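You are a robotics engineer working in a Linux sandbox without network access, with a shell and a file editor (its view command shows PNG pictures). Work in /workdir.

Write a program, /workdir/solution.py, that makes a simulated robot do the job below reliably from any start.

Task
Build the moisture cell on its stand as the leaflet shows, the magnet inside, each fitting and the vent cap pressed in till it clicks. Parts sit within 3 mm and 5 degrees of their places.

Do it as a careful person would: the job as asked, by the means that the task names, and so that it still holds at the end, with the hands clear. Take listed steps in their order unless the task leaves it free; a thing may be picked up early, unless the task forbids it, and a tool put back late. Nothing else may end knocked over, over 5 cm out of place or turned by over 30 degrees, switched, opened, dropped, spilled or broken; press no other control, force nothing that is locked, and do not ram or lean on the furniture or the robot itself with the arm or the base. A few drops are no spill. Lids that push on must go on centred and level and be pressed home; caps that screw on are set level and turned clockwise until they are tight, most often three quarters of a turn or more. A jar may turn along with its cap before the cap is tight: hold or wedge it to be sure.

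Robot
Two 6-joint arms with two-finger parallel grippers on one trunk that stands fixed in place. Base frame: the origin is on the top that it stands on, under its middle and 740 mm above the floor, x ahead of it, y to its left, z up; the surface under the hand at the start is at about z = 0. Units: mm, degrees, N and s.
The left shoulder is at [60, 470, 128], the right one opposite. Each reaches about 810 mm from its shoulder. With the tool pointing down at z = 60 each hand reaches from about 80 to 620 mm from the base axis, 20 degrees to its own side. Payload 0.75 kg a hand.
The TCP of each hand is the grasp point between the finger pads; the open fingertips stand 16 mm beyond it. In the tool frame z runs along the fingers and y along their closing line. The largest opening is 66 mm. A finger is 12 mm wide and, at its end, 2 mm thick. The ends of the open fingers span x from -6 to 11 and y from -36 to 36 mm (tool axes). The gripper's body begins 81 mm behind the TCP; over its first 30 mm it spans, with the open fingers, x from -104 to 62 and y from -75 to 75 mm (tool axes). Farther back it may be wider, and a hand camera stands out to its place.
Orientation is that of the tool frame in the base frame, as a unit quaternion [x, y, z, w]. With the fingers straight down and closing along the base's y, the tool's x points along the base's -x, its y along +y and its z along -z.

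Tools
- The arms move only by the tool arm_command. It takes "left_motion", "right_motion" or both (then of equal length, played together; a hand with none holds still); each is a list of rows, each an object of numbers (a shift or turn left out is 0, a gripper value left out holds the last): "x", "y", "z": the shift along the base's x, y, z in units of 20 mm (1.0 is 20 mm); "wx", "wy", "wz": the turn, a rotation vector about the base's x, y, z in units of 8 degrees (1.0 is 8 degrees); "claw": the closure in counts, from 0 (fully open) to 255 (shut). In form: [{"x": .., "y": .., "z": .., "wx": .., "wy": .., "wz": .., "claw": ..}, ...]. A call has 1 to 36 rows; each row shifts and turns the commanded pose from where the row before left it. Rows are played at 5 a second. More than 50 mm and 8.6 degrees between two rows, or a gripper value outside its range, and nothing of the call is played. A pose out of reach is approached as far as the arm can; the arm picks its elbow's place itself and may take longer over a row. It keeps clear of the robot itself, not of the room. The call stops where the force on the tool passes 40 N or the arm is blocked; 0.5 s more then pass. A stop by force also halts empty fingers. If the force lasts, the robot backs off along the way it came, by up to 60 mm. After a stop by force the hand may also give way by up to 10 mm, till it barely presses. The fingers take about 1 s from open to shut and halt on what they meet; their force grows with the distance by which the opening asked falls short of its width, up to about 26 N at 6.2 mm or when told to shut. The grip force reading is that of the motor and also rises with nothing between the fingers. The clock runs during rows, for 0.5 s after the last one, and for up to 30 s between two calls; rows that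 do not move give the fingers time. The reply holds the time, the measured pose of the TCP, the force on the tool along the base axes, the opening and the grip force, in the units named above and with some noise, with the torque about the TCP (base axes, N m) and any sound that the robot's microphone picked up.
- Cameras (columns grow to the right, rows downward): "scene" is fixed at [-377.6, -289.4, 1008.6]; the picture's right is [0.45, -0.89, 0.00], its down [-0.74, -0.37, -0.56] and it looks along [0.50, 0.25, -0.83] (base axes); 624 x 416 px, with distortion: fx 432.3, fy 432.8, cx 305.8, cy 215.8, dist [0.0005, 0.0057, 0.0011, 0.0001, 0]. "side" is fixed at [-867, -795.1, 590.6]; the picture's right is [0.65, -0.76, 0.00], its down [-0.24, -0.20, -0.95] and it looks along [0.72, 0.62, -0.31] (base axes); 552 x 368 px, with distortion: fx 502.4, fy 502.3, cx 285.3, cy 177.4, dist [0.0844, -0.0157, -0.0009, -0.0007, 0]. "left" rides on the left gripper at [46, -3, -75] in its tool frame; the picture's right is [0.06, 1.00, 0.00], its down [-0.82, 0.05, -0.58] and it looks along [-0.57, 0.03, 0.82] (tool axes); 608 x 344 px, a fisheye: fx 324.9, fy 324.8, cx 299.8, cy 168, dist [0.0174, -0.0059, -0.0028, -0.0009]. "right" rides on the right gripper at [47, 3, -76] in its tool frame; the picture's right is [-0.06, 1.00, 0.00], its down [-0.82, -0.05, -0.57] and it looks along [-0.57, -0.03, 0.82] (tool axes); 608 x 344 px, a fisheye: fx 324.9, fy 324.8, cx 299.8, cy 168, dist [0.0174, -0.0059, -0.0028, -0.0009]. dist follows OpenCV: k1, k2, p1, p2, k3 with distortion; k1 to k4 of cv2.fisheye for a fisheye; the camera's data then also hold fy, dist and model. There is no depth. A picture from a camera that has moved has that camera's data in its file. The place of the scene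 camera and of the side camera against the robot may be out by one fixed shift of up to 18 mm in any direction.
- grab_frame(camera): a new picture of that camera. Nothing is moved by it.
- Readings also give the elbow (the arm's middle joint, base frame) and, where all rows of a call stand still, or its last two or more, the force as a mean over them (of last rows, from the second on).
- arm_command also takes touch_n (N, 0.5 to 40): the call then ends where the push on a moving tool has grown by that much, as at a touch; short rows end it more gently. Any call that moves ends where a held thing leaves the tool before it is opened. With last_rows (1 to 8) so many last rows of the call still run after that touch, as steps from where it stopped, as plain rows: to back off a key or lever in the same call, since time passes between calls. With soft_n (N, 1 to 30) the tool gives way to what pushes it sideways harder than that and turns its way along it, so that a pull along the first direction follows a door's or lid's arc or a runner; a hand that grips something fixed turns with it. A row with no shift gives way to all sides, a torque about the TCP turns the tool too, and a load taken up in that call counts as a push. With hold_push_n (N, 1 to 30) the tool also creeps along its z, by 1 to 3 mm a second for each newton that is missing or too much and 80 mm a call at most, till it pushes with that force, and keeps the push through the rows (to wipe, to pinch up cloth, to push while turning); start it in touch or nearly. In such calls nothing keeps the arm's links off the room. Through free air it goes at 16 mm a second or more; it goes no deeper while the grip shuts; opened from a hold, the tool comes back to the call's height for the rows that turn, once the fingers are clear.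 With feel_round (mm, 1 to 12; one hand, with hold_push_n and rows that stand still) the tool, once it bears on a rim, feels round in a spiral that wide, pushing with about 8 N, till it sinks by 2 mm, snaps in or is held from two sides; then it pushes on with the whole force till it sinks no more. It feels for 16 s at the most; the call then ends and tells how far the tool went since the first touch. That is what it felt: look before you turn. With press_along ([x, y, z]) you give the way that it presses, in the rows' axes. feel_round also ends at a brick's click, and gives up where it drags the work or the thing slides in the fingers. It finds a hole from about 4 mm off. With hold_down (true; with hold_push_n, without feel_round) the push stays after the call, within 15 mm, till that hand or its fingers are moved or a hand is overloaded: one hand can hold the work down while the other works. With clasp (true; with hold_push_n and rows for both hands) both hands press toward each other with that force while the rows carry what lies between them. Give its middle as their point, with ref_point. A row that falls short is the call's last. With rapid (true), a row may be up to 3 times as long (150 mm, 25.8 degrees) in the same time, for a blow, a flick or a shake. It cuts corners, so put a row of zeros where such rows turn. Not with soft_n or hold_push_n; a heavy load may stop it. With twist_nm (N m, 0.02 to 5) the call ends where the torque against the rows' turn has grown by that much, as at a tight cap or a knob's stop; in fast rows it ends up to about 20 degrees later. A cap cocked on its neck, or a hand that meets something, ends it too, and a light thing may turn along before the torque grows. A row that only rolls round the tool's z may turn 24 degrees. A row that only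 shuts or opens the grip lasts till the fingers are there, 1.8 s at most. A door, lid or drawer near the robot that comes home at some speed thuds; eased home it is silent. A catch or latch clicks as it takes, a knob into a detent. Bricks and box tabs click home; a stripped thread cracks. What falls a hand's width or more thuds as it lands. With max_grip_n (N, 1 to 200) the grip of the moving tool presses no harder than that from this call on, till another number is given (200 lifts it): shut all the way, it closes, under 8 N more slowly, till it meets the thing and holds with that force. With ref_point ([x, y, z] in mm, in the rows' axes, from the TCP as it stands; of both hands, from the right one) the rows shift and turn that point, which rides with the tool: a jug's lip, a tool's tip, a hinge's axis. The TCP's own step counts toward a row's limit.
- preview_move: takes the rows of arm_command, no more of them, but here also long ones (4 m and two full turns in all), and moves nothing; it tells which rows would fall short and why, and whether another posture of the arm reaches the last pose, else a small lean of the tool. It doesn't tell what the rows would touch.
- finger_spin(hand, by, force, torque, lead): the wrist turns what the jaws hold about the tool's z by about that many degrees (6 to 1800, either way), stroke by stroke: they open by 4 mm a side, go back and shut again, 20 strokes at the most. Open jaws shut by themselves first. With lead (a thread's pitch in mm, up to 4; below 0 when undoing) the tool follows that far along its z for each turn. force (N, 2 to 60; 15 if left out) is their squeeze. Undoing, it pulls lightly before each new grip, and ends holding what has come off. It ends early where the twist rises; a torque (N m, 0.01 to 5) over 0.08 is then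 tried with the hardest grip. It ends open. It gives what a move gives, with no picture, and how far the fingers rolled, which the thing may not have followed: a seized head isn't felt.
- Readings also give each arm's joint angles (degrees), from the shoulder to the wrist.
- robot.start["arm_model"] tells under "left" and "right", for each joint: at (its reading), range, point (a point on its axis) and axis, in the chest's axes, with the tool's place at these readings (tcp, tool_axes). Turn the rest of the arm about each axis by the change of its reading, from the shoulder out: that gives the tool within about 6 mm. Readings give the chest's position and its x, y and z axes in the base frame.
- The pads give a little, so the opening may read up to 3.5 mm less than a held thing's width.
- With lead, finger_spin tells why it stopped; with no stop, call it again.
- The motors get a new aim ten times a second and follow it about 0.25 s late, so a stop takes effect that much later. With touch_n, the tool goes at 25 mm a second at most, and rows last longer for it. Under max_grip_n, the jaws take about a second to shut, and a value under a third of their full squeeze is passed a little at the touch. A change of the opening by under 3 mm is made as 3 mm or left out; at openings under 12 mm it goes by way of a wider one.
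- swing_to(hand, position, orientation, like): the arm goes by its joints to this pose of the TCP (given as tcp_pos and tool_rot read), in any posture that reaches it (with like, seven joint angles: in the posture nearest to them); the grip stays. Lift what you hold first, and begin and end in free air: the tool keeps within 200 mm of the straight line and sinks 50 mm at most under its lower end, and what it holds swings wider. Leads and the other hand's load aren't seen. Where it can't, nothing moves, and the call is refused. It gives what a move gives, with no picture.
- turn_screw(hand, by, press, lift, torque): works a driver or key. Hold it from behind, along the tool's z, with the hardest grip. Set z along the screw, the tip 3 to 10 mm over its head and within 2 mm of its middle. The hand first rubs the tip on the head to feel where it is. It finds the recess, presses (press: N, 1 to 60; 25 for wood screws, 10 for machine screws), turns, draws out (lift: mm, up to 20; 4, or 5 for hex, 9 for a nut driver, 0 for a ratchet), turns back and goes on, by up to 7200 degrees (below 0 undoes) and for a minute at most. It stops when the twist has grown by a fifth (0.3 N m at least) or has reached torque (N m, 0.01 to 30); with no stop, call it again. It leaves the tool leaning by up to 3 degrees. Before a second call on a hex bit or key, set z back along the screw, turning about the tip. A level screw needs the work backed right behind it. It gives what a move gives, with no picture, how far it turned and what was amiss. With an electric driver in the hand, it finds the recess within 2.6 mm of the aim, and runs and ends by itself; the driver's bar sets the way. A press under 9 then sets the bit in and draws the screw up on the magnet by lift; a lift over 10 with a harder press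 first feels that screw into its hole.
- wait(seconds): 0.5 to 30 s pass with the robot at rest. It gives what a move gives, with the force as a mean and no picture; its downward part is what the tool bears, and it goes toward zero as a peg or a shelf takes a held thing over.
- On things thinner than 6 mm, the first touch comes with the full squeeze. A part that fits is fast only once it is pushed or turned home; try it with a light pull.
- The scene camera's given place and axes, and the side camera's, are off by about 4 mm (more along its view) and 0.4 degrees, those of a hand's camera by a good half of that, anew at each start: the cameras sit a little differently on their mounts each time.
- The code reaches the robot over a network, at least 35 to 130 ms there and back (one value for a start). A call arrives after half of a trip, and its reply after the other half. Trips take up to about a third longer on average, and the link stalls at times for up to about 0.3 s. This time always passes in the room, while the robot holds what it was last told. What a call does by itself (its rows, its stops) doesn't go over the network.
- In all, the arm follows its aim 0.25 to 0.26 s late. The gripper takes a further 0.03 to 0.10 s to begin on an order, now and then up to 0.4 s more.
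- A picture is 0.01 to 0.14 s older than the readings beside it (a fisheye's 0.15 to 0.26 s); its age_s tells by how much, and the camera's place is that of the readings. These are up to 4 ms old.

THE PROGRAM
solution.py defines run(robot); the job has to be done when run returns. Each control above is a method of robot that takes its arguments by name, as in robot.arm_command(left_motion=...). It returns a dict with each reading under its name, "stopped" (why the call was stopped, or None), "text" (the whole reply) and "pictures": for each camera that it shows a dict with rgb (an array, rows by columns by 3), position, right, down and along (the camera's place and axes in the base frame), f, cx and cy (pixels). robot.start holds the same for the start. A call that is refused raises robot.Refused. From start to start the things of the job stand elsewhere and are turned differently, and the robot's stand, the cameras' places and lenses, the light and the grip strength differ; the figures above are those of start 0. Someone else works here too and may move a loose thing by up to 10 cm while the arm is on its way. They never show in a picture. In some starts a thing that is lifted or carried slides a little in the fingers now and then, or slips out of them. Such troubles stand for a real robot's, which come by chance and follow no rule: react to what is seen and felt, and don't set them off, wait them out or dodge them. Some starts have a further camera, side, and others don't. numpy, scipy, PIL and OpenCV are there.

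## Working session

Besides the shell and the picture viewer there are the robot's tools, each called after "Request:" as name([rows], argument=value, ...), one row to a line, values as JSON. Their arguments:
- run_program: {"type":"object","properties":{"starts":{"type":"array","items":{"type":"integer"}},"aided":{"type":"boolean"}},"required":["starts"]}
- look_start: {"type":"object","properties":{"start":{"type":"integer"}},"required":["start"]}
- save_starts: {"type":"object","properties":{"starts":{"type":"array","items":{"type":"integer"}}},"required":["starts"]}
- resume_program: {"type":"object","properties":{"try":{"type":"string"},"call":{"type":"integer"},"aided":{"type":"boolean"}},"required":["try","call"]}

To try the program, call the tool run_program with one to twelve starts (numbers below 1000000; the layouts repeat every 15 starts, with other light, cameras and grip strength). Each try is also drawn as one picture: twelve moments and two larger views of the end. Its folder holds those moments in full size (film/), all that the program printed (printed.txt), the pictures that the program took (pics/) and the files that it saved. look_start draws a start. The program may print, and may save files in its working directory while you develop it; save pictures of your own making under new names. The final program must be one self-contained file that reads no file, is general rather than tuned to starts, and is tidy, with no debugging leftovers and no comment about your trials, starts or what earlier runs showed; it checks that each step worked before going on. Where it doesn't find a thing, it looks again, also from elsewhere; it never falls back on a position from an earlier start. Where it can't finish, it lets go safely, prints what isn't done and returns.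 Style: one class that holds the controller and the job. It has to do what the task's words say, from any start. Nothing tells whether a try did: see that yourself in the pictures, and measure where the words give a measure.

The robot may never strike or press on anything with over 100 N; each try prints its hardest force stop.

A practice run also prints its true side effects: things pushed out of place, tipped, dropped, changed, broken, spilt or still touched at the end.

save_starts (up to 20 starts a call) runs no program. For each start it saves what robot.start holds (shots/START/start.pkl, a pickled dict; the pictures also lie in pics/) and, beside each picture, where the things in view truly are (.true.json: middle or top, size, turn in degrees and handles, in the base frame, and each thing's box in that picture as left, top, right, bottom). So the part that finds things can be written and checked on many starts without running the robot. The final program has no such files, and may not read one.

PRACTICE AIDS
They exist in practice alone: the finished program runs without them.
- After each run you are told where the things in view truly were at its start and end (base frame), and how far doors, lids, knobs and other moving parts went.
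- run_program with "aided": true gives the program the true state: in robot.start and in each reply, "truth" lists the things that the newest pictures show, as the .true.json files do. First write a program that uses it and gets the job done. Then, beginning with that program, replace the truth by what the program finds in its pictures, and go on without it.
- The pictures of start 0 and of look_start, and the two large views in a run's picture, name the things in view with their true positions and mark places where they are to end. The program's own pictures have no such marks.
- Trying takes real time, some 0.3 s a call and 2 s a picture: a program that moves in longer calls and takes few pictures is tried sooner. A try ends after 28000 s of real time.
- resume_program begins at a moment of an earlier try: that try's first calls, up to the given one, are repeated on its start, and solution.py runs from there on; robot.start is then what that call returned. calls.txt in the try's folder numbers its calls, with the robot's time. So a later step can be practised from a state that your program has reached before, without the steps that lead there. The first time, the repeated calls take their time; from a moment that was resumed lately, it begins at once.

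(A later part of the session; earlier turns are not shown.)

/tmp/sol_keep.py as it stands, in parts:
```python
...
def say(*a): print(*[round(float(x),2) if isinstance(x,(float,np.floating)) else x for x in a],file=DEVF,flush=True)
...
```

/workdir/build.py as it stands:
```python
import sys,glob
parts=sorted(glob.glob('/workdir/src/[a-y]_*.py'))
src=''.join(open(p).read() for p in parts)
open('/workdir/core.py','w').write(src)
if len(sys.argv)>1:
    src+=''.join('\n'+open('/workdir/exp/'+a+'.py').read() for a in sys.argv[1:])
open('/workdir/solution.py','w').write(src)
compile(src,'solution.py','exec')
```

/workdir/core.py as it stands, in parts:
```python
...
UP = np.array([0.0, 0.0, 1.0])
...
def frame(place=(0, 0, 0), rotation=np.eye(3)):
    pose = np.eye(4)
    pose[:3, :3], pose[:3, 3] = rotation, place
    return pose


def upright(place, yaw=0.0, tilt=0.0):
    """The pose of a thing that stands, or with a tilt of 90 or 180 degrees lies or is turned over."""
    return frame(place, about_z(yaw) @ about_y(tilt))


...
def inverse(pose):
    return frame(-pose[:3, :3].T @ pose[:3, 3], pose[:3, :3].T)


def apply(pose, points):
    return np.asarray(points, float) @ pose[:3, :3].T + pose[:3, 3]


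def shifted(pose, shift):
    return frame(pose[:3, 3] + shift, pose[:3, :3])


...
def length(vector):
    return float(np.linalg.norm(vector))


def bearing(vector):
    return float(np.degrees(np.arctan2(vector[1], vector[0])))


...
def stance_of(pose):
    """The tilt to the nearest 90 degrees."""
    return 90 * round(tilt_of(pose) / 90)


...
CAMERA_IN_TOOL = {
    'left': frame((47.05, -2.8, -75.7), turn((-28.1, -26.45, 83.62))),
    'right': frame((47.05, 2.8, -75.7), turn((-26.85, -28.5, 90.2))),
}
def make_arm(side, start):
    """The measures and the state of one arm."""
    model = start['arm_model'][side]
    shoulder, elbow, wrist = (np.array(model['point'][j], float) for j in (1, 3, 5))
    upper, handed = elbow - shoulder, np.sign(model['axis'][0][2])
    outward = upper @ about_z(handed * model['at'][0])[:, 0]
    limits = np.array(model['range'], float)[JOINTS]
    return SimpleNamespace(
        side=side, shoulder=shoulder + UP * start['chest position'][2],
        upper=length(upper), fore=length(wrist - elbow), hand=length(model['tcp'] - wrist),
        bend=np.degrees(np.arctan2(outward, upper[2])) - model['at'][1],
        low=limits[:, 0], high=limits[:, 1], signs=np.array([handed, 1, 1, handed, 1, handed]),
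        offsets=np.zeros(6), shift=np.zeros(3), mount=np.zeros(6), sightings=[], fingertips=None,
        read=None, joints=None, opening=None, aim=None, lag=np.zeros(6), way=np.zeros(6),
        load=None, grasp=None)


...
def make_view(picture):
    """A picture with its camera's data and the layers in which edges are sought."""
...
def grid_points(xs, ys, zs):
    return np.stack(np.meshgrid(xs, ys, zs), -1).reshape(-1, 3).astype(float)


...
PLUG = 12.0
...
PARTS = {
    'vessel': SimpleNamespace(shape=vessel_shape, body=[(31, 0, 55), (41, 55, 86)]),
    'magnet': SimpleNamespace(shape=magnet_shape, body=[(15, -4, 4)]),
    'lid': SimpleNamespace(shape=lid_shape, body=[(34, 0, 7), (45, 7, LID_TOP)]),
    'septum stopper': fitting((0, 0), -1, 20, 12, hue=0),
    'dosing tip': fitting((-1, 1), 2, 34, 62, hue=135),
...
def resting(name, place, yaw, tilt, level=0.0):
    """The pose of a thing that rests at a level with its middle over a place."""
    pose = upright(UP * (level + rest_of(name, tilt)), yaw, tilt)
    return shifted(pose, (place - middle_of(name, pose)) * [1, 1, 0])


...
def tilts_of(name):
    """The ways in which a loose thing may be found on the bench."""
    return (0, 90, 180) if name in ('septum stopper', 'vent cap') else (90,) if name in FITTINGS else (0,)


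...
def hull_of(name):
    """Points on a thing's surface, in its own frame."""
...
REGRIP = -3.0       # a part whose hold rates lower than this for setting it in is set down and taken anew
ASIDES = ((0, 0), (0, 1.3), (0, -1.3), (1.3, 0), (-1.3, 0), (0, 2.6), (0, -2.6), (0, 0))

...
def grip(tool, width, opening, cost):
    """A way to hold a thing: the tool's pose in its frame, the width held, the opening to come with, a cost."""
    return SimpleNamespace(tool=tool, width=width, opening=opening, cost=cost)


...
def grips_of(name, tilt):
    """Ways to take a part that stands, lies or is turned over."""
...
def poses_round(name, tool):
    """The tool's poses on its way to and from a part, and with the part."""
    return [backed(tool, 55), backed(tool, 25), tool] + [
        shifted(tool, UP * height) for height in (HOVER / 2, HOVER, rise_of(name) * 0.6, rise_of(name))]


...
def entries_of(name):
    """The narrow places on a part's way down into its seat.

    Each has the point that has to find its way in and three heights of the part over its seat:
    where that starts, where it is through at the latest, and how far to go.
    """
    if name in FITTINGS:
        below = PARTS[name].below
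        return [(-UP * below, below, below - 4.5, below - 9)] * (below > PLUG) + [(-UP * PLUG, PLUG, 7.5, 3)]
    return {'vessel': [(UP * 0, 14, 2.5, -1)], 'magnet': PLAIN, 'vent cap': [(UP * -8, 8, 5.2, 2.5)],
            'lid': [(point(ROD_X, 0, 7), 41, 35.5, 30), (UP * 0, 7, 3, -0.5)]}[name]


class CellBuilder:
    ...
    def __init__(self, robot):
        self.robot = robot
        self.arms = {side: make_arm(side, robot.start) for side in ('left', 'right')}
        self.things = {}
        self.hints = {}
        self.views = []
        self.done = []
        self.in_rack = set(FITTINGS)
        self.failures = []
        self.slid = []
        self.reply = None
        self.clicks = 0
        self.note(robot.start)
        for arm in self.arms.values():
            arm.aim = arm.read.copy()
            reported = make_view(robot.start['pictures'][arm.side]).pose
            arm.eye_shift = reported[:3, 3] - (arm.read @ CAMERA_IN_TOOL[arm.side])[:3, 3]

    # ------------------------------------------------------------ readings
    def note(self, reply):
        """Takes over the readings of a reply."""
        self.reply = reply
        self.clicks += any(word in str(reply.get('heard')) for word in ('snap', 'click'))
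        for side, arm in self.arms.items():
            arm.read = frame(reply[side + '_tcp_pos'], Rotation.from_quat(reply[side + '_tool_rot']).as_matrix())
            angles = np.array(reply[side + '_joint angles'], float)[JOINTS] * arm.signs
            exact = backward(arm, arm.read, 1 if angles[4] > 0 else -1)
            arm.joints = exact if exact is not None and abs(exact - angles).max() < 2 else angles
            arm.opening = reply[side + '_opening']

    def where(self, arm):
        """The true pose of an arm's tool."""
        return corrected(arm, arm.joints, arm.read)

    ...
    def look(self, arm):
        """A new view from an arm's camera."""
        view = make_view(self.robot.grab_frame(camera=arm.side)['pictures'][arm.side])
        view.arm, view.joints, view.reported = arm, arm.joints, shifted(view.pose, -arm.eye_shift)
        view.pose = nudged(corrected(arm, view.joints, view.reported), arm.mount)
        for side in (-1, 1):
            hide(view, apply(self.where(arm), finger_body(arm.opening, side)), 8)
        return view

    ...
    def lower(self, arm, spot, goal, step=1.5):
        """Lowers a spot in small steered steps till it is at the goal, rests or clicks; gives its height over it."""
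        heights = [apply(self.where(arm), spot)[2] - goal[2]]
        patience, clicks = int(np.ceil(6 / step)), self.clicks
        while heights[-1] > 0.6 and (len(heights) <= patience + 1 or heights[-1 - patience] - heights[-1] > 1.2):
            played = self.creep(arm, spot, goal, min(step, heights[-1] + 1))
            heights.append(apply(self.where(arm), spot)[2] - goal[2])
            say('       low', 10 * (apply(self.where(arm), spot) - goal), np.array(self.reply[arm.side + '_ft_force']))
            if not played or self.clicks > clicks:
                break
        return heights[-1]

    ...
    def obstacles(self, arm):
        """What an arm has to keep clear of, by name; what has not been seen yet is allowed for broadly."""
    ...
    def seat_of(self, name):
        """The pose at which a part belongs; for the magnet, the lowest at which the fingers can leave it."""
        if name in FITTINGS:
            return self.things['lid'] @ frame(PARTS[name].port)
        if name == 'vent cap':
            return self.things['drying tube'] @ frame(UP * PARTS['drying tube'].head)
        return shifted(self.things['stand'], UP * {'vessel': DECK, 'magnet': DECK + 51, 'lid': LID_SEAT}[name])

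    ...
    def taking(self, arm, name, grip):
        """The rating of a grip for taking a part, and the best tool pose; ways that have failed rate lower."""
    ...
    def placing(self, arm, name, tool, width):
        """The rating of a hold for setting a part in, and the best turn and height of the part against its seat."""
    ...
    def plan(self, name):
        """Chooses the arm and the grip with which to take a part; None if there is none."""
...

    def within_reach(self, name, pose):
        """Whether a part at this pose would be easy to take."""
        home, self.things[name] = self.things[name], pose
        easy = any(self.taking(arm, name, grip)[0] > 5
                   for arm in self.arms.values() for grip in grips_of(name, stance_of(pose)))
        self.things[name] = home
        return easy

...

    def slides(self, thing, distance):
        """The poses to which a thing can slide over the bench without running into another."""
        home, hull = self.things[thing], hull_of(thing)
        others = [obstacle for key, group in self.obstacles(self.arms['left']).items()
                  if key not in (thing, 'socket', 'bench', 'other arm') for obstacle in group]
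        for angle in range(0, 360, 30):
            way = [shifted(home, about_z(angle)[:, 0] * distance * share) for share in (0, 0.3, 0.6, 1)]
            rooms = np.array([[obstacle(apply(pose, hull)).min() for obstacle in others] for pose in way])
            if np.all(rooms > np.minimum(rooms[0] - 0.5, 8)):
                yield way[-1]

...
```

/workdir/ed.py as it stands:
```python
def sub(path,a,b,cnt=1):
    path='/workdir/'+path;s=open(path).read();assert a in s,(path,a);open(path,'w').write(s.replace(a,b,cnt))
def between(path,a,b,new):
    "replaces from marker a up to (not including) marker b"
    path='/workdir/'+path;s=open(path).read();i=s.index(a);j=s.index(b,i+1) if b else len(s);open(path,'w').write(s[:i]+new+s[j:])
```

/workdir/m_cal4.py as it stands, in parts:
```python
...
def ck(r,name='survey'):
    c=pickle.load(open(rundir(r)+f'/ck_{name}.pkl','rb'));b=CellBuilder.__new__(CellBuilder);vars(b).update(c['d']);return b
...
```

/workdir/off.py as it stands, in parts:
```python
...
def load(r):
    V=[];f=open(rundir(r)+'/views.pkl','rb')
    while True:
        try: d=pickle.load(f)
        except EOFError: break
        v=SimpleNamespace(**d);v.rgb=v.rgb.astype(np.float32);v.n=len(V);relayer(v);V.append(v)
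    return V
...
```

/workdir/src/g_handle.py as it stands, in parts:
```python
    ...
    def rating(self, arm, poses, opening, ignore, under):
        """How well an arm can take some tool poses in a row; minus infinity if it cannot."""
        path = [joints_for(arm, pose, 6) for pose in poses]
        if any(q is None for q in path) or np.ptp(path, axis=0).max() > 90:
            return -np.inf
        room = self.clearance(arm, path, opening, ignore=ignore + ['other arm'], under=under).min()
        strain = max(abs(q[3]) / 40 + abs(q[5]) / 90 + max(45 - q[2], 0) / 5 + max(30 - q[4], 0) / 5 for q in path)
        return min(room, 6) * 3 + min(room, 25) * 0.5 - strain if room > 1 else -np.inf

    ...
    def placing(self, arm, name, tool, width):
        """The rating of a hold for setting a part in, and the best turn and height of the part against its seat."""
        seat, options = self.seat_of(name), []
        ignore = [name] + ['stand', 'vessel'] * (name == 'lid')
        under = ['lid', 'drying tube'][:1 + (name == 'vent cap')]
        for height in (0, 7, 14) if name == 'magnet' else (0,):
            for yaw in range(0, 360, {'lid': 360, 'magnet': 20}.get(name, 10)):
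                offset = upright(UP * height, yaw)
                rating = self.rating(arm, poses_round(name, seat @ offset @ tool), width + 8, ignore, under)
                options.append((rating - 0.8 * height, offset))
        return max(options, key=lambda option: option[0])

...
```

```bash
cd /workdir; cat > /tmp/e.py <<'E'
from ed import *
sub('src/d_control.py','''            arm.aim = arm.read.copy()
            reported = make_view(robot.start['pictures'][arm.side]).pose
            arm.eye_shift = reported[:3, 3] - (arm.read @ CAMERA_IN_TOOL[arm.side])[:3, 3]
''','''            arm.aim = arm.read.copy()
''')
sub('src/d_control.py',"arm, arm.joints, shifted(view.pose, -arm.eye_shift)","arm, arm.joints, arm.read @ CAMERA_IN_TOOL[arm.side]")
sub('src/d_control.py','''            arm.opening = reply[side + '_opening']
''','''            arm.opening, arm.lift = reply[side + '_opening'], reply[side + '_ft_force'][2]
''')
sub('src/a_geom.py',"read=None, joints=None, opening=None, aim=None,","read=None, joints=None, opening=None, lift=None, aim=None,")
sub('src/d_control.py','''        heights = [apply(self.where(arm), spot)[2] - goal[2]]
''','''        heights, lifts = [apply(self.where(arm), spot)[2] - goal[2]], []
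''')
sub('src/d_control.py','''            say('       low',''','''            lifts.append(arm.lift)
            say('       low',''')
sub('src/d_control.py',"            if not played or self.clicks > clicks:\n                break\n        return heights","            if not played or self.clicks > clicks or lifts[-1] > lifts[0] + 10:\n                break\n        return heights")
sub('src/g_handle.py','''            return self.things['drying tube'] @ frame(UP * PARTS['drying tube'].head)''','''            return self.seat_of('drying tube') @ frame(UP * PARTS['drying tube'].head)''')
sub('src/c_things.py',"ASIDES = ((0, 0), (0, 1.3), (0, -1.3), (1.3, 0), (-1.3, 0), (0, 2.6), (0, -2.6), (0, 0))",
"""ASIDES = ((0, 0), (0, 1.9), (0, -1.9), (1.9, 0), (-1.9, 0), (0, 0), (0, 3.8), (0, -3.8),
          (2, 2), (-2, -2), (-2, 2), (2, -2), (0, 5.7), (0, -5.7))       # where to try a part that does not go in""")
sub('src/c_things.py','''        return [(-UP * below, below, below - 4.5, below - 9)] * (below > PLUG) + [(-UP * PLUG, PLUG, 7.5, 3)]
''','''        stem = [(-UP * below, below, below - 5.5, below - 9)] * (below > PLUG)
        return stem + [(-UP * PLUG, PLUG, 7.5 if stem else 5.5, 3)]
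''')
sub('src/c_things.py',"[(UP * -8, 8, 5.2, 2.5)]","[(UP * -8, 8, 3.2, 1)]")
between('src/g_handle.py','    def within_reach(','    def slides(','''    def within_reach(self, name, pose, ways):
        """Whether a part at this pose would be easy to take in one of some ways."""
        home, self.things[name] = self.things[name], pose
        easy = any(self.taking(arm, name, grip)[0] > 5 for arm, grip in ways)
        self.things[name] = home
        return easy

    def free_place(self, arm):
        """A pose on the bench with room all round, from which the held part can be set in; else where it was taken.

        A part that was taken lying or turned over is laid on its side.
        """
        name, home = arm.load, self.things[arm.load]
        options, tilt = [], min(stance_of(home), 90)
        if tilt not in tilts_of(name) or name in self.in_rack:
            return home
        others = [obstacle for key, group in self.obstacles(arm).items() if key != 'bench' for obstacle in group]
        for place in grid_points(range(60, 340, 30), range(-390, 400, 30), (0,)):
            way = length(place[:2] - home[:2, 3])
            for yaw in range(0, 360, 45) if way < 280 else ():
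                pose = resting(name, place, yaw, tilt)
                room = min(obstacle(apply(pose, hull_of(name))).min() for obstacle in others)
                if room > 15:
                    poses = poses_round(name, pose @ inverse(arm.grasp))
                    rating = self.rating(arm, poses, arm.grip.width + 8, [name], ['bench'])
                    options.append((rating + min(room, 70) - way / 8, pose))
        poses = [pose for rating, pose in sorted(options, key=lambda option: -option[0]) if rating > -np.inf]
        ways = [(taker, grip) for taker in self.arms.values() for grip in grips_of(name, tilt)
                if grip.cost < 8 and self.placing(taker, name, grip.tool, grip.width)[0] > 5]
        return next((pose for pose in poses if self.within_reach(name, pose, ways)), poses[0] if poses else home)

''')
E
PYTHONPATH=.:$PYTHONPATH python3 /tmp/e.py; python3 build.py; cat > /tmp/d.py <<'E'
from off import *
import core,time
core.say=lambda *a:None
from m_cal4 import ck
V=load('032_start52');b=ck('032_start52','vessel');v=V[35];a=b.arms['right']
b.things=v.things;a.load='magnet';a.grasp=v.grasp;a.grip=grips_of('magnet',0)[0];b.failures=[]
t=time.time();P=b.free_place(a);print(P[:3,3],bearing(P[:3,0]),time.time()-t)
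a.load=None;b.things['magnet']=P;p=b.plan('magnet');print(p.arm.side,p.rating,b.placing(p.arm,'magnet',p.grip.tool,8)[0])
for a in b.arms.values(): print(a.side,[round(b.placing(a,'magnet',g.tool,g.width)[0]) if np.isfinite(b.placing(a,'magnet',g.tool,g.width)[0]) else None for g in grips_of('magnet',0)[::14]])
E
PYTHONPATH=.:$PYTHONPATH python3 /tmp/d.py
```

```text
[  60.0 -270.0    4.0] 90.0 15.169552326202393
right 24.06609632604358 2.0097311711020893
left [12, 10, 1, -6, 3]
right [None, 2, 1, -5, -2]
```

```bash
cd /workdir; cat > /tmp/e.py <<'E'
from ed import *
between('src/g_handle.py','        ways = [(taker, grip)','    def slides(','''        ways = [(self.placing(taker, name, grip.tool, grip.width)[0], taker, grip)
                for taker in self.arms.values() for grip in grips_of(name, tilt) if grip.cost < 10]
        choices = (pose for least in (5, 0, REGRIP, -np.inf) for pose in poses
                   if self.within_reach(name, pose, [way[1:] for way in ways if way[0] >= least]))
        return next(choices, home)

''')
sub('src/g_handle.py',"(0, 7, 14) if name","(0, 7, 14, 21) if name")
E
PYTHONPATH=.:$PYTHONPATH python3 /tmp/e.py; python3 build.py; cat >> /tmp/d.py <<'E'
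b.things=v.things;a=b.arms['right'];print(b.placing(a,'magnet',inverse(v.grasp),8))
for g in grips_of('magnet',0)[::14]:
    print(g.cost,[ (h,round(max(b.rating(a,poses_round('magnet',b.seat_of('magnet')@upright(UP*h,y)@g.tool),16,['magnet'],['lid']) for y in range(0,360,20)),1)) for h in (0,7,14,21,28)])
E
PYTHONPATH=.:$PYTHONPATH python3 /tmp/d.py
```

```text
[  60.0 -270.0    4.0] 90.0 26.580795526504517
right 24.06609632604358 2.0097311711020893
left [12, 10, 4, -6, 5]
right [None, 2, 4, -5, -2]
(-inf, array([[ 1.0,  0.0,  0.0,  0.0],
       [ 0.0,  1.0,  0.0,  0.0],
       [ 0.0,  0.0,  1.0,  0.0],
       [ 0.0,  0.0,  0.0,  1.0]]))
0.0 [(0, -inf), (7, -inf), (14, -inf), (21, -inf), (28, -inf)]
2.4 [(0, -inf), (7, np.float64(7.6)), (14, -inf), (21, -inf), (28, -inf)]
4.8 [(0, -inf), (7, -inf), (14, np.float64(12.3)), (21, np.float64(21.0)), (28, np.float64(23.4))]
6.8 [(0, -inf), (7, -inf), (14, np.float64(5.8)), (21, np.float64(9.5)), (28, np.float64(22.5))]
2.4 [(0, -inf), (7, np.float64(2.9)), (14, np.float64(9.6)), (21, -inf), (28, -inf)]
```

```bash
cd /workdir; cat > /tmp/e.py <<'E'
from ed import *
sub('src/g_handle.py',"rating - 0.8 * height","rating - 0.6 * height")
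sub('src/g_handle.py',"max(45 - q[2], 0) / 5 +","max(45 - q[2], 0) / 2.5 +")
E
PYTHONPATH=.:$PYTHONPATH python3 /tmp/e.py; python3 build.py; PYTHONPATH=.:$PYTHONPATH python3 /tmp/d.py | head -4;  (for s in 4 5 7 8 9; do python3 m_plan.py $s; done > /tmp/p1.txt &  for s in 10 12 13 14 2; do python3 m_plan.py $s; done > /tmp/p2.txt; wait); cat /tmp/p1.txt /tmp/p2.txt
```

```text
[  60.0 -270.0    4.0] 45.0 26.57100486755371
right 24.676963293170424 8.412306127045698
left [13, 13, 8, -3, 9]
right [None, 1, 8, -3, -1]
4 vess:r 61 l0 | magn:r 29 l12 w8 c7 h14 | lid:l 53 l26 | sept:r 51 l0 | dosi:r 47 l15 | drai:r 48 l15 | plat:r 55 l15 | dryi:r 61 l15 | vent:r 45 l28 31s
5 vess:l 61 l0 | magn:r 21 l24 w8 c9 h21 | lid:l 61 l0 | sept:l 45 l28 | dosi:r 44 l38 | drai:r 44 l28 | plat:l 53 l28 | dryi:r 59 l28 | vent:r 51 l28 26s
7 vess:l 61 l0 | magn:r 26 l24 w8 c5 h21 | lid:l 60 l0 | sept:l 49 l15 | dosi:r 44 l38 | drai:r 44 l28 | plat:l 55 l15 | dryi:l 59 l28 | vent:r 51 l28 29s
8 vess:l 61 l0 | magn:l 35 l0 w8 c0 h7 | lid:l 51 l0 | sept:r 42 l15 | dosi:r 45 l38 | drai:r 44 l28 | plat:l 51 l38 | dryi:r 59 l28 | vent:l 52 l15 25s
9 vess:l 61 l0 | magn:l 35 l12 w8 c2 h14 | lid:l 60 l0 | sept:r 44 l28 | dosi:r 43 l38 | drai:r 44 l28 | plat:l 51 l38 | dryi:r 59 l28 | vent:r 51 l28 24s
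10 vess:l 61 l0 | magn:r 26 l24 w8 c5 h21 | lid:l 26 l26 | sept:l 50 l15 | dosi:r 44 l38 | drai:r 44 l28 | plat:l 55 l15 | dryi:r 59 l28 | vent:l 55 l15 25s
12 vess:l 61 l0 | magn:r 25 l24 w8 c5 h21 | lid:l 61 l0 | sept:r 44 l28 | dosi:r 43 l38 | drai:r 44 l28 | plat:l 51 l38 | dryi:r 59 l28 | vent:r 51 l28 26s
13 vess:l 60 l0 | magn:r 9 l12 w30 c9 h21 | REGRIP [ 150.0 -150.0] -90 48s -> 36 | lid:l 59 l0 | sept:r 51 l0 | dosi:r 49 l15 | drai:r 48 l15 | plat:r 54 l15 | dryi:r 61 l15 | vent:r 25 l48 82s
14 vess:l 61 l0 | magn:l 27 l24 w8 c5 h21 | lid:l 61 l0 | sept:l 50 l15 | dosi:r 44 l38 | drai:r 44 l28 | plat:l 55 l15 | dryi:r 59 l28 | vent:l 44 l48 30s
2 vess:l 60 l0 | magn:r 18 l0 w8 c0 h7 | lid:l 59 l0 | sept:r 52 l0 | dosi:r 48 l15 | drai:r 48 l15 | plat:r 54 l15 | dryi:r 61 l15 | vent:r 54 l15 45s
```

```bash
cd /workdir; python3 build.py dev full; python3 lint.py solution.py | head
```

```text
never used save_state
never used restore
never used tell
never used feel
never used _put
```

Request:
run_program(starts=[48,52,53,54,55,56,57,58,59,65,64,66], aided=true)

```text
start 48: the program ran to its end; ended at 1013 s after 590 calls; force stops 0; side effects: none; picture: runs/033_start48/film.png
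truly, at the start (base frame, mm): titration vessel middle [215.0, 139.0, 43.0], turned -148.0 degrees; cell lid middle [88.0, 263.0, 14.0], turned -171.0 degrees; stirring magnet middle [141.0, -131.0, 4.0], turned -152.0 degrees; septum stopper middle [184.0, -248.0, 96.0], turned 90.0 degrees; dosing tip middle [184.0, -361.0, 78.0], turned 90.0 degrees; drain tip middle [184.0, -285.0, 72.0], turned 90.0 degrees; platinum electrode middle [184.0, -210.0, 85.0], turned 90.0 degrees; drying tube middle [184.0, -323.0, 128.0], turned 90.0 degrees; vent cap middle [255.0, -379.0, 12.0], turned -142.0 degrees; fitting holder middle [184.0, -285.0, 46.0], turned -90.0 degrees; leaflet middle [438.0, 256.0, 133.0], turned -102.0 degrees; small parts holder middle [60.0, -225.0, 11.0], turned -90.0 degrees; bottle cap middle [725.0, 507.0, 227.0], turned -93.0 degrees
truly, at the end (base frame, mm): titration vessel middle [155.0, -1.0, 105.0], turned -118.0 degrees; cell lid middle [172.0, -1.0, 154.0], turned -89.0 degrees; stirring magnet middle [151.0, -3.0, 70.0], turned -125.0 degrees; septum stopper middle [155.0, -1.0, 164.0], turned -99.0 degrees; dosing tip middle [138.0, 15.0, 146.0], turned 117.0 degrees; drain tip middle [139.0, -18.0, 140.0], turned -116.0 degrees; platinum electrode middle [171.0, 16.0, 153.0], turned 71.0 degrees; drying tube middle [171.0, -17.0, 196.0], turned 123.0 degrees; vent cap middle [171.0, -17.0, 248.0], turned 118.0 degrees; fitting holder middle [184.0, -285.0, 46.0], turned -90.0 degrees; leaflet middle [438.0, 256.0, 133.0], turned -102.0 degrees
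The cell is built.

start 52: the program ran to its end; ended at 1013 s after 549 calls; force stops 0; side effects: none; picture: runs/033_start52/film.png
truly, at the start (base frame, mm): titration vessel middle [20.0, 243.0, 43.0], turned -99.0 degrees; cell lid middle [244.0, 306.0, 14.0], turned -61.0 degrees; stirring magnet middle [11.0, -225.0, 4.0], turned -99.0 degrees; septum stopper middle [216.0, -62.0, 96.0], turned 58.0 degrees; dosing tip middle [155.0, -157.0, 78.0], turned 58.0 degrees; drain tip middle [196.0, -93.0, 72.0], turned 58.0 degrees; platinum electrode middle [236.0, -30.0, 85.0], turned 58.0 degrees; drying tube middle [176.0, -125.0, 128.0], turned 58.0 degrees; vent cap middle [265.0, -238.0, 12.0], turned 127.0 degrees; leaflet middle [459.0, 374.0, 133.0], turned -96.0 degrees; bottle cap middle [734.0, 512.0, 197.0], turned -71.0 degrees; bottle cap middle [725.0, 607.0, 227.0], turned -93.0 degrees; reagent bottle middle [734.0, 512.0, 139.0], turned -71.0 degrees; reagent bottle middle [725.0, 607.0, 154.0], turned -93.0 degrees; fitting holder middle [196.0, -93.0, 46.0], turned -122.0 degrees
truly, at the end (base frame, mm): titration vessel middle [155.0, 100.0, 105.0], turned -64.0 degrees; cell lid middle [172.0, 99.0, 154.0], turned -88.0 degrees; stirring magnet middle [147.0, 109.0, 70.0], turned 79.0 degrees; septum stopper middle [155.0, 98.0, 164.0], turned 103.0 degrees; dosing tip middle [138.0, 114.0, 146.0], turned 138.0 degrees; drain tip middle [139.0, 82.0, 140.0], turned -155.0 degrees; platinum electrode middle [170.0, 115.0, 153.0], turned 157.0 degrees; drying tube middle [171.0, 83.0, 196.0], turned 73.0 degrees; vent cap middle [171.0, 83.0, 248.0], turned 127.0 degrees; leaflet middle [459.0, 374.0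, 133.0], turned -96.0 degrees
The cell is built.

start 53: the program ran to its end; ended at 646 s after 254 calls; force stops 0; side effects: none; picture: runs/033_start53/film.png
truly, at the start (base frame, mm): titration vessel middle [133.0, 314.0, 43.0], turned 20.0 degrees; cell lid middle [9.0, 169.0, 14.0], turned -164.0 degrees; stirring magnet middle [234.0, -3.0, 4.0], turned -57.0 degrees; septum stopper middle [215.0, -167.0, 96.0], turned 59.0 degrees; dosing tip middle [156.0, -264.0, 78.0], turned 59.0 degrees; drain tip middle [195.0, -199.0, 72.0], turned 59.0 degrees; platinum electrode middle [234.0, -135.0, 85.0], turned 59.0 degrees; drying tube middle [176.0, -231.0, 128.0], turned 59.0 degrees; vent cap middle [124.0, -22.0, 12.0], turned -155.0 degrees; fitting holder middle [195.0, -199.0, 46.0], turned -121.0 degrees; leaflet middle [369.0, 376.0, 133.0], turned -87.0 degrees; small parts holder middle [60.0, -125.0, 11.0], turned -90.0 degrees
truly, at the end (base frame, mm): titration vessel middle [155.0, 101.0, 105.0], turned 39.0 degrees; cell lid middle [173.0, 100.0, 154.0], turned -90.0 degrees; stirring magnet middle [153.0, 94.0, 70.0], turned -107.0 degrees; septum stopper middle [215.0, -167.0, 96.0], turned 59.0 degrees; dosing tip middle [156.0, -264.0, 78.0], turned 59.0 degrees; drain tip middle [195.0, -199.0, 72.0], turned 59.0 degrees; platinum electrode middle [233.0, -135.0, 85.0], turned 63.0 degrees; drying tube middle [176.0, -231.0, 128.0], turned 59.0 degrees; vent cap middle [124.0, -22.0, 12.0], turned -155.0 degrees; leaflet middle [369.0, 376.0, 133.0], turned -87.0 degrees; fitting holder middle [195.0, -199.0, 46.0], turned -121.0 degrees
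Not fitted: septum stopper, dosing tip, drain tip, platinum electrode, drying tube, vent cap

start 54: the program ran to its end; ended at 1105 s after 581 calls; force stops 0; side effects: none; picture: runs/033_start54/film.png
truly, at the start (base frame, mm): titration vessel middle [187.0, 239.0, 43.0], turned -62.0 degrees; cell lid middle [8.0, 252.0, 14.0], turned -168.0 degrees; stirring magnet middle [190.0, -88.0, 4.0], turned -72.0 degrees; septum stopper middle [283.0, -159.0, 96.0], turned 87.0 degrees; dosing tip middle [278.0, -272.0, 78.0], turned 87.0 degrees; drain tip middle [281.0, -196.0, 72.0], turned 87.0 degrees; platinum electrode middle [285.0, -121.0, 85.0], turned 87.0 degrees; drying tube middle [280.0, -234.0, 128.0], turned 87.0 degrees; vent cap middle [1.0, -168.0, 12.0], turned -42.0 degrees; leaflet middle [399.0, 366.0, 133.0], turned -81.0 degrees; fitting holder middle [281.0, -196.0, 46.0], turned -93.0 degrees
truly, at the end (base frame, mm): titration vessel middle [154.0, 100.0, 105.0], turned -71.0 degrees; cell lid middle [172.0, 100.0, 154.0], turned -90.0 degrees; septum stopper middle [155.0, 100.0, 164.0], turned -99.0 degrees; dosing tip middle [139.0, 116.0, 146.0], turned 119.0 degrees; drain tip middle [139.0, 83.0, 140.0], turned -148.0 degrees; platinum electrode middle [171.0, 116.0, 153.0], turned -6.0 degrees; drying tube middle [171.0, 84.0, 196.0], turned 120.0 degrees; vent cap middle [171.0, 84.0, 248.0], turned 49.0 degrees; leaflet middle [399.0, 366.0, 133.0], turned -81.0 degrees; fitting holder middle [281.0, -196.0, 46.0], turned -93.0 degrees
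The cell is built.

start 55: the program ran to its end; ended at 1068 s after 612 calls; force stops 0; side effects: none; picture: runs/033_start55/film.png
truly, at the start (base frame, mm): titration vessel middle [206.0, 240.0, 43.0], turned -3.0 degrees; cell lid middle [59.0, 262.0, 14.0], turned 3.0 degrees; stirring magnet middle [3.0, -328.0, 4.0], turned -16.0 degrees; septum stopper middle [144.0, -107.0, 96.0], turned 87.0 degrees; dosing tip middle [137.0, -220.0, 78.0], turned 87.0 degrees; drain tip middle [141.0, -144.0, 72.0], turned 87.0 degrees; platinum electrode middle [146.0, -69.0, 85.0], turned 87.0 degrees; drying tube middle [139.0, -182.0, 128.0], turned 87.0 degrees; vent cap middle [270.0, -96.0, 12.0], turned 118.0 degrees; leaflet middle [420.0, 293.0, 133.0], turned -102.0 degrees; bottle cap middle [734.0, 512.0, 197.0], turned -71.0 degrees; fitting holder middle [141.0, -144.0, 46.0], turned -93.0 degrees; bottle cap middle [725.0, 607.0, 227.0], turned -93.0 degrees; reagent bottle middle [734.0, 512.0, 139.0], turned -71.0 degrees; reagent bottle middle [725.0, 607.0, 154.0], turned -93.0 degrees; small parts holder middle [60.0, -125.0, 11.0], turned -90.0 degrees
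truly, at the end (base frame, mm): titration vessel middle [154.0, 100.0, 105.0], turned -30.0 degrees; cell lid middle [172.0, 99.0, 154.0], turned -89.0 degrees; stirring magnet middle [151.0, 89.0, 70.0], turned 117.0 degrees; septum stopper middle [154.0, 99.0, 164.0], turned 102.0 degrees; dosing tip middle [138.0, 115.0, 146.0], turned 119.0 degrees; drain tip middle [138.0, 82.0, 140.0], turned -147.0 degrees; platinum electrode middle [170.0, 116.0, 153.0], turned 0.0 degrees; drying tube middle [171.0, 83.0, 196.0], turned 92.0 degrees; vent cap middle [171.0, 83.0, 248.0], turned 144.0 degrees; leaflet middle [420.0, 293.0, 133.0], turned -102.0 degrees; fitting holder middle [141.0, -144.0, 46.0], turned -93.0 degrees
The cell is built.

start 56: the program ran to its end; ended at 997 s after 610 calls; force stops 1, the hardest at 40 N; side effects: none; picture: runs/033_start56/film.png
truly, at the start (base frame, mm): titration vessel middle [157.0, 168.0, 43.0], turned -180.0 degrees; cell lid middle [192.0, 340.0, 14.0], turned -5.0 degrees; stirring magnet middle [226.0, -125.0, 4.0], turned -10.0 degrees; septum stopper middle [284.0, -263.0, 96.0], turned 66.0 degrees; dosing tip middle [238.0, -367.0, 78.0], turned 66.0 degrees; drain tip middle [269.0, -297.0, 72.0], turned 66.0 degrees; platinum electrode middle [299.0, -228.0, 85.0], turned 66.0 degrees; drying tube middle [254.0, -332.0, 128.0], turned 66.0 degrees; vent cap middle [234.0, -86.0, 12.0], turned -71.0 degrees; fitting holder middle [269.0, -297.0, 46.0], turned -114.0 degrees; bottle cap middle [725.0, 507.0, 227.0], turned -93.0 degrees; bottle cap middle [734.0, 412.0, 197.0], turned -71.0 degrees; reagent bottle middle [725.0, 507.0, 154.0], turned -93.0 degrees; leaflet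 middle [414.0, 168.0, 133.0], turned -81.0 degrees; small parts holder middle [60.0, -225.0, 11.0], turned -90.0 degrees; reagent bottle middle [734.0, 412.0, 139.0], turned -71.0 degrees
truly, at the end (base frame, mm): titration vessel middle [155.0, 0.0, 105.0], turned -177.0 degrees; cell lid middle [172.0, -1.0, 154.0], turned -89.0 degrees; stirring magnet middle [145.0, 6.0, 70.0], turned -107.0 degrees; septum stopper middle [155.0, -1.0, 164.0], turned -98.0 degrees; dosing tip middle [138.0, 15.0, 146.0], turned 130.0 degrees; drain tip middle [139.0, -18.0, 140.0], turned -128.0 degrees; platinum electrode middle [171.0, 16.0, 153.0], turned 59.0 degrees; drying tube middle [189.0, -286.0, 11.0], turned 135.0 degrees; vent cap middle [234.0, -86.0, 12.0], turned -71.0 degrees; fitting holder middle [268.0, -297.0, 46.0], turned -113.0 degrees; leaflet middle [414.0, 168.0, 133.0], turned -81.0 degrees; small parts holder middle [60.0, -225.0, 11.0], turned -90.0 degrees
Not fitted: drying tube, vent cap

start 57: the program ran to its end; ended at 664 s after 276 calls; force stops 0; side effects: none; picture: runs/033_start57/film.png
truly, at the start (base frame, mm): titration vessel middle [220.0, 287.0, 43.0], turned 105.0 degrees; cell lid middle [18.0, 287.0, 14.0], turned -97.0 degrees; stirring magnet middle [122.0, -171.0, 4.0], turned -111.0 degrees; septum stopper middle [237.0, -169.0, 96.0], turned 129.0 degrees; dosing tip middle [308.0, -257.0, 78.0], turned 129.0 degrees; drain tip middle [260.0, -198.0, 72.0], turned 129.0 degrees; platinum electrode middle [213.0, -139.0, 85.0], turned 129.0 degrees; drying tube middle [284.0, -227.0, 128.0], turned 129.0 degrees; vent cap middle [56.0, -242.0, 12.0], turned 92.0 degrees; fitting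 holder middle [260.0, -198.0, 46.0], turned -51.0 degrees; leaflet middle [446.0, 258.0, 133.0], turned -107.0 degrees; small parts holder middle [60.0, -125.0, 11.0], turned -90.0 degrees
truly, at the end (base frame, mm): titration vessel middle [155.0, 99.0, 105.0], turned 83.0 degrees; cell lid middle [172.0, 100.0, 154.0], turned -90.0 degrees; stirring magnet middle [169.0, 98.0, 70.0], turned -101.0 degrees; septum stopper middle [237.0, -169.0, 96.0], turned 129.0 degrees; dosing tip middle [308.0, -257.0, 78.0], turned 129.0 degrees; drain tip middle [260.0, -198.0, 72.0], turned 129.0 degrees; platinum electrode middle [213.0, -139.0, 85.0], turned 129.0 degrees; drying tube middle [284.0, -227.0, 128.0], turned 129.0 degrees; vent cap middle [56.0, -242.0, 12.0], turned 92.0 degrees; leaflet middle [446.0, 258.0, 133.0], turned -107.0 degrees; fitting holder middle [260.0, -198.0, 46.0], turned -51.0 degrees
Not fitted: septum stopper, dosing tip, drain tip, platinum electrode, drying tube, vent cap

start 58: the program ran to its end; ended at 1137 s after 625 calls; force stops 0; side effects: none; picture: runs/033_start58/film.png
truly, at the start (base frame, mm): titration vessel middle [196.0, 165.0, 43.0], turned 122.0 degrees; cell lid middle [114.0, 313.0, 14.0], turned -90.0 degrees; stirring magnet middle [38.0, -115.0, 4.0], turned -1.0 degrees; septum stopper middle [257.0, -258.0, 96.0], turned 77.0 degrees; dosing tip middle [232.0, -369.0, 78.0], turned 77.0 degrees; drain tip middle [249.0, -295.0, 72.0], turned 77.0 degrees; platinum electrode middle [266.0, -221.0, 85.0], turned 77.0 degrees; drying tube middle [240.0, -332.0, 128.0], turned 77.0 degrees; vent cap middle [187.0, -81.0, 12.0], turned 108.0 degrees; fitting holder middle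 [249.0, -295.0, 46.0], turned -103.0 degrees; bottle cap middle [725.0, 507.0, 227.0], turned -93.0 degrees; leaflet middle [421.0, 201.0, 133.0], turned -104.0 degrees; bottle cap middle [734.0, 412.0, 197.0], turned -71.0 degrees; reagent bottle middle [725.0, 507.0, 154.0], turned -93.0 degrees; reagent bottle middle [734.0, 412.0, 139.0], turned -71.0 degrees; small parts holder middle [72.0, -189.0, 11.0], turned -79.0 degrees
truly, at the end (base frame, mm): titration vessel middle [154.0, 0.0, 105.0], turned 153.0 degrees; cell lid middle [172.0, 0.0, 154.0], turned -89.0 degrees; stirring magnet middle [159.0, -7.0, 70.0], turned -109.0 degrees; septum stopper middle [155.0, 0.0, 164.0], turned -100.0 degrees; dosing tip middle [138.0, 16.0, 146.0], turned 130.0 degrees; drain tip middle [138.0, -17.0, 140.0], turned -121.0 degrees; platinum electrode middle [171.0, 16.0, 153.0], turned 60.0 degrees; drying tube middle [171.0, -16.0, 196.0], turned 128.0 degrees; vent cap middle [171.0, -16.0, 248.0], turned 127.0 degrees; fitting holder middle [248.0, -294.0, 46.0], turned -103.0 degrees; leaflet middle [421.0, 201.0, 133.0], turned -104.0 degrees
The cell is built.

start 59: the program ran to its end; ended at 1030 s after 593 calls; force stops 0; side effects: none; picture: runs/033_start59/film.png
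truly, at the start (base frame, mm): titration vessel middle [21.0, 241.0, 43.0], turned -177.0 degrees; cell lid middle [228.0, 442.0, 14.0], turned -6.0 degrees; stirring magnet middle [390.0, -85.0, 4.0], turned -41.0 degrees; septum stopper middle [192.0, -101.0, 96.0], turned 79.0 degrees; dosing tip middle [171.0, -212.0, 78.0], turned 79.0 degrees; drain tip middle [185.0, -138.0, 72.0], turned 79.0 degrees; platinum electrode middle [200.0, -64.0, 85.0], turned 79.0 degrees; drying tube middle [178.0, -175.0, 128.0], turned 79.0 degrees; vent cap middle [138.0, 192.0, 12.0], turned -141.0 degrees; fitting holder middle [185.0, -138.0, 46.0], turned -101.0 degrees; leaflet middle [449.0, 393.0, 133.0], turned -97.0 degrees; small parts holder middle [60.0, -125.0, 11.0], turned -90.0 degrees
truly, at the end (base frame, mm): titration vessel middle [154.0, 100.0, 105.0], turned -147.0 degrees; cell lid middle [172.0, 100.0, 154.0], turned -90.0 degrees; stirring magnet middle [154.0, 96.0, 70.0], turned -61.0 degrees; septum stopper middle [154.0, 100.0, 164.0], turned 111.0 degrees; dosing tip middle [138.0, 116.0, 146.0], turned 135.0 degrees; drain tip middle [138.0, 84.0, 140.0], turned -146.0 degrees; platinum electrode middle [171.0, 116.0, 153.0], turned -9.0 degrees; drying tube middle [171.0, 84.0, 196.0], turned 92.0 degrees; vent cap middle [171.0, 84.0, 248.0], turned -115.0 degrees; leaflet middle [449.0, 393.0, 133.0], turned -97.0 degrees; fitting holder middle [185.0, -138.0, 46.0], turned -101.0 degrees
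The cell is built.

start 65: the program ran to its end; ended at 801 s after 351 calls; force stops 0; side effects: none; picture: runs/033_start65/film.png
truly, at the start (base frame, mm): titration vessel middle [21.0, 297.0, 43.0], turned -169.0 degrees; cell lid middle [258.0, 297.0, 14.0], turned -42.0 degrees; stirring magnet middle [163.0, -325.0, 4.0], turned 131.0 degrees; septum stopper middle [249.0, -94.0, 96.0], turned 61.0 degrees; dosing tip middle [194.0, -193.0, 78.0], turned 61.0 degrees; drain tip middle [231.0, -126.0, 72.0], turned 61.0 degrees; platinum electrode middle [268.0, -61.0, 85.0], turned 61.0 degrees; drying tube middle [213.0, -160.0, 128.0], turned 61.0 degrees; vent cap middle [37.0, -228.0, 12.0], turned 179.0 degrees; fitting holder middle [231.0, -126.0, 46.0], turned -119.0 degrees; leaflet middle [500.0, 303.0, 133.0], turned -92.0 degrees; small parts holder middle [60.0, -125.0, 11.0], turned -90.0 degrees
truly, at the end (base frame, mm): titration vessel middle [155.0, 99.0, 105.0], turned -110.0 degrees; cell lid middle [172.0, 100.0, 154.0], turned -90.0 degrees; stirring magnet middle [135.0, 102.0, 70.0], turned 86.0 degrees; septum stopper middle [249.0, -94.0, 96.0], turned 61.0 degrees; dosing tip middle [194.0, -193.0, 78.0], turned 61.0 degrees; drain tip middle [231.0, -126.0, 72.0], turned 61.0 degrees; platinum electrode middle [268.0, -61.0, 85.0], turned 61.0 degrees; drying tube middle [213.0, -160.0, 128.0], turned 61.0 degrees; vent cap middle [37.0, -228.0, 12.0], turned 179.0 degrees; leaflet middle [500.0, 303.0, 133.0], turned -92.0 degrees; fitting holder middle [231.0, -126.0, 46.0], turned -119.0 degrees
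Not fitted: septum stopper, dosing tip, drain tip, platinum electrode, drying tube, vent cap

start 64: the program ran to its end; ended at 1057 s after 638 calls; force stops 0; side effects: none; picture: runs/033_start64/film.png
truly, at the start (base frame, mm): titration vessel middle [182.0, 51.0, 43.0], turned -141.0 degrees; cell lid middle [56.0, 131.0, 14.0], turned -3.0 degrees; stirring magnet middle [127.0, -215.0, 4.0], turned -37.0 degrees; septum stopper middle [271.0, -306.0, 96.0], turned 69.0 degrees; dosing tip middle [231.0, -412.0, 78.0], turned 69.0 degrees; drain tip middle [258.0, -341.0, 72.0], turned 69.0 degrees; platinum electrode middle [284.0, -271.0, 85.0], turned 69.0 degrees; drying tube middle [244.0, -376.0, 128.0], turned 69.0 degrees; vent cap middle [61.0, -158.0, 12.0], turned -132.0 degrees; fitting holder middle [258.0, -341.0, 46.0], turned -111.0 degrees; small parts holder middle [-1.0, -196.0, 11.0], turned -116.0 degrees; bath thermometer middle [240.0, 805.0, 101.0], turned 90.0 degrees; leaflet middle [410.0, 145.0, 133.0], turned -87.0 degrees; bottle cap middle [725.0, 407.0, 227.0], turned -93.0 degrees
truly, at the end (base frame, mm): titration vessel middle [155.0, -101.0, 105.0], turned -152.0 degrees; cell lid middle [172.0, -101.0, 154.0], turned -89.0 degrees; stirring magnet middle [154.0, -101.0, 81.0], turned 159.0 degrees; septum stopper middle [154.0, -101.0, 164.0], turned -100.0 degrees; dosing tip middle [138.0, -85.0, 146.0], turned 142.0 degrees; drain tip middle [139.0, -118.0, 140.0], turned -130.0 degrees; platinum electrode middle [170.0, -85.0, 153.0], turned 55.0 degrees; drying tube middle [171.0, -117.0, 196.0], turned 128.0 degrees; vent cap middle [171.0, -117.0, 248.0], turned -61.0 degrees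; fitting holder middle [258.0, -341.0, 46.0], turned -111.0 degrees; bath thermometer middle [240.0, 805.0, 101.0], turned 90.0 degrees; leaflet middle [410.0, 145.0, 133.0], turned -87.0 degrees
The cell is built.

start 66: the program ran to its end; ended at 1028 s after 587 calls; force stops 0; side effects: none; picture: runs/033_start66/film.png
truly, at the start (base frame, mm): titration vessel middle [148.0, 192.0, 43.0], turned 121.0 degrees; cell lid middle [7.0, 208.0, 14.0], turned -90.0 degrees; stirring magnet middle [88.0, -323.0, 4.0], turned 68.0 degrees; septum stopper middle [257.0, -169.0, 96.0], turned 124.0 degrees; dosing tip middle [320.0, -263.0, 78.0], turned 124.0 degrees; drain tip middle [277.0, -200.0, 72.0], turned 124.0 degrees; platinum electrode middle [235.0, -138.0, 85.0], turned 124.0 degrees; drying tube middle [299.0, -231.0, 128.0], turned 124.0 degrees; vent cap middle [20.0, -135.0, 12.0], turned -36.0 degrees; leaflet middle [357.0, 359.0, 133.0], turned -101.0 degrees; fitting holder middle [277.0, -200.0, 46.0], turned -56.0 degrees; bottle cap middle [725.0, 507.0, 227.0], turned -93.0 degrees; bottle cap middle [734.0, 412.0, 197.0], turned -71.0 degrees; small parts holder middle [77.0, -280.0, 11.0], turned -119.0 degrees; reagent bottle middle [725.0, 507.0, 154.0], turned -93.0 degrees; reagent bottle middle [734.0, 412.0, 139.0], turned -71.0 degrees
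truly, at the end (base frame, mm): titration vessel middle [154.0, 0.0, 105.0], turned 114.0 degrees; cell lid middle [172.0, 0.0, 154.0], turned -89.0 degrees; stirring magnet middle [149.0, 3.0, 70.0], turned 149.0 degrees; septum stopper middle [155.0, -1.0, 164.0], turned -99.0 degrees; dosing tip middle [138.0, 15.0, 146.0], turned 130.0 degrees; drain tip middle [139.0, -17.0, 140.0], turned -127.0 degrees; platinum electrode middle [171.0, 16.0, 153.0], turned 91.0 degrees; drying tube middle [171.0, -17.0, 196.0], turned 172.0 degrees; vent cap middle [171.0, -17.0, 248.0], turned -65.0 degrees; leaflet middle [357.0, 359.0, 133.0], turned -101.0 degrees; fitting holder middle [277.0, -200.0, 46.0], turned -56.0 degrees; small parts holder middle [58.0, -269.0, 11.0], turned -119.0 degrees
The cell is built.
```

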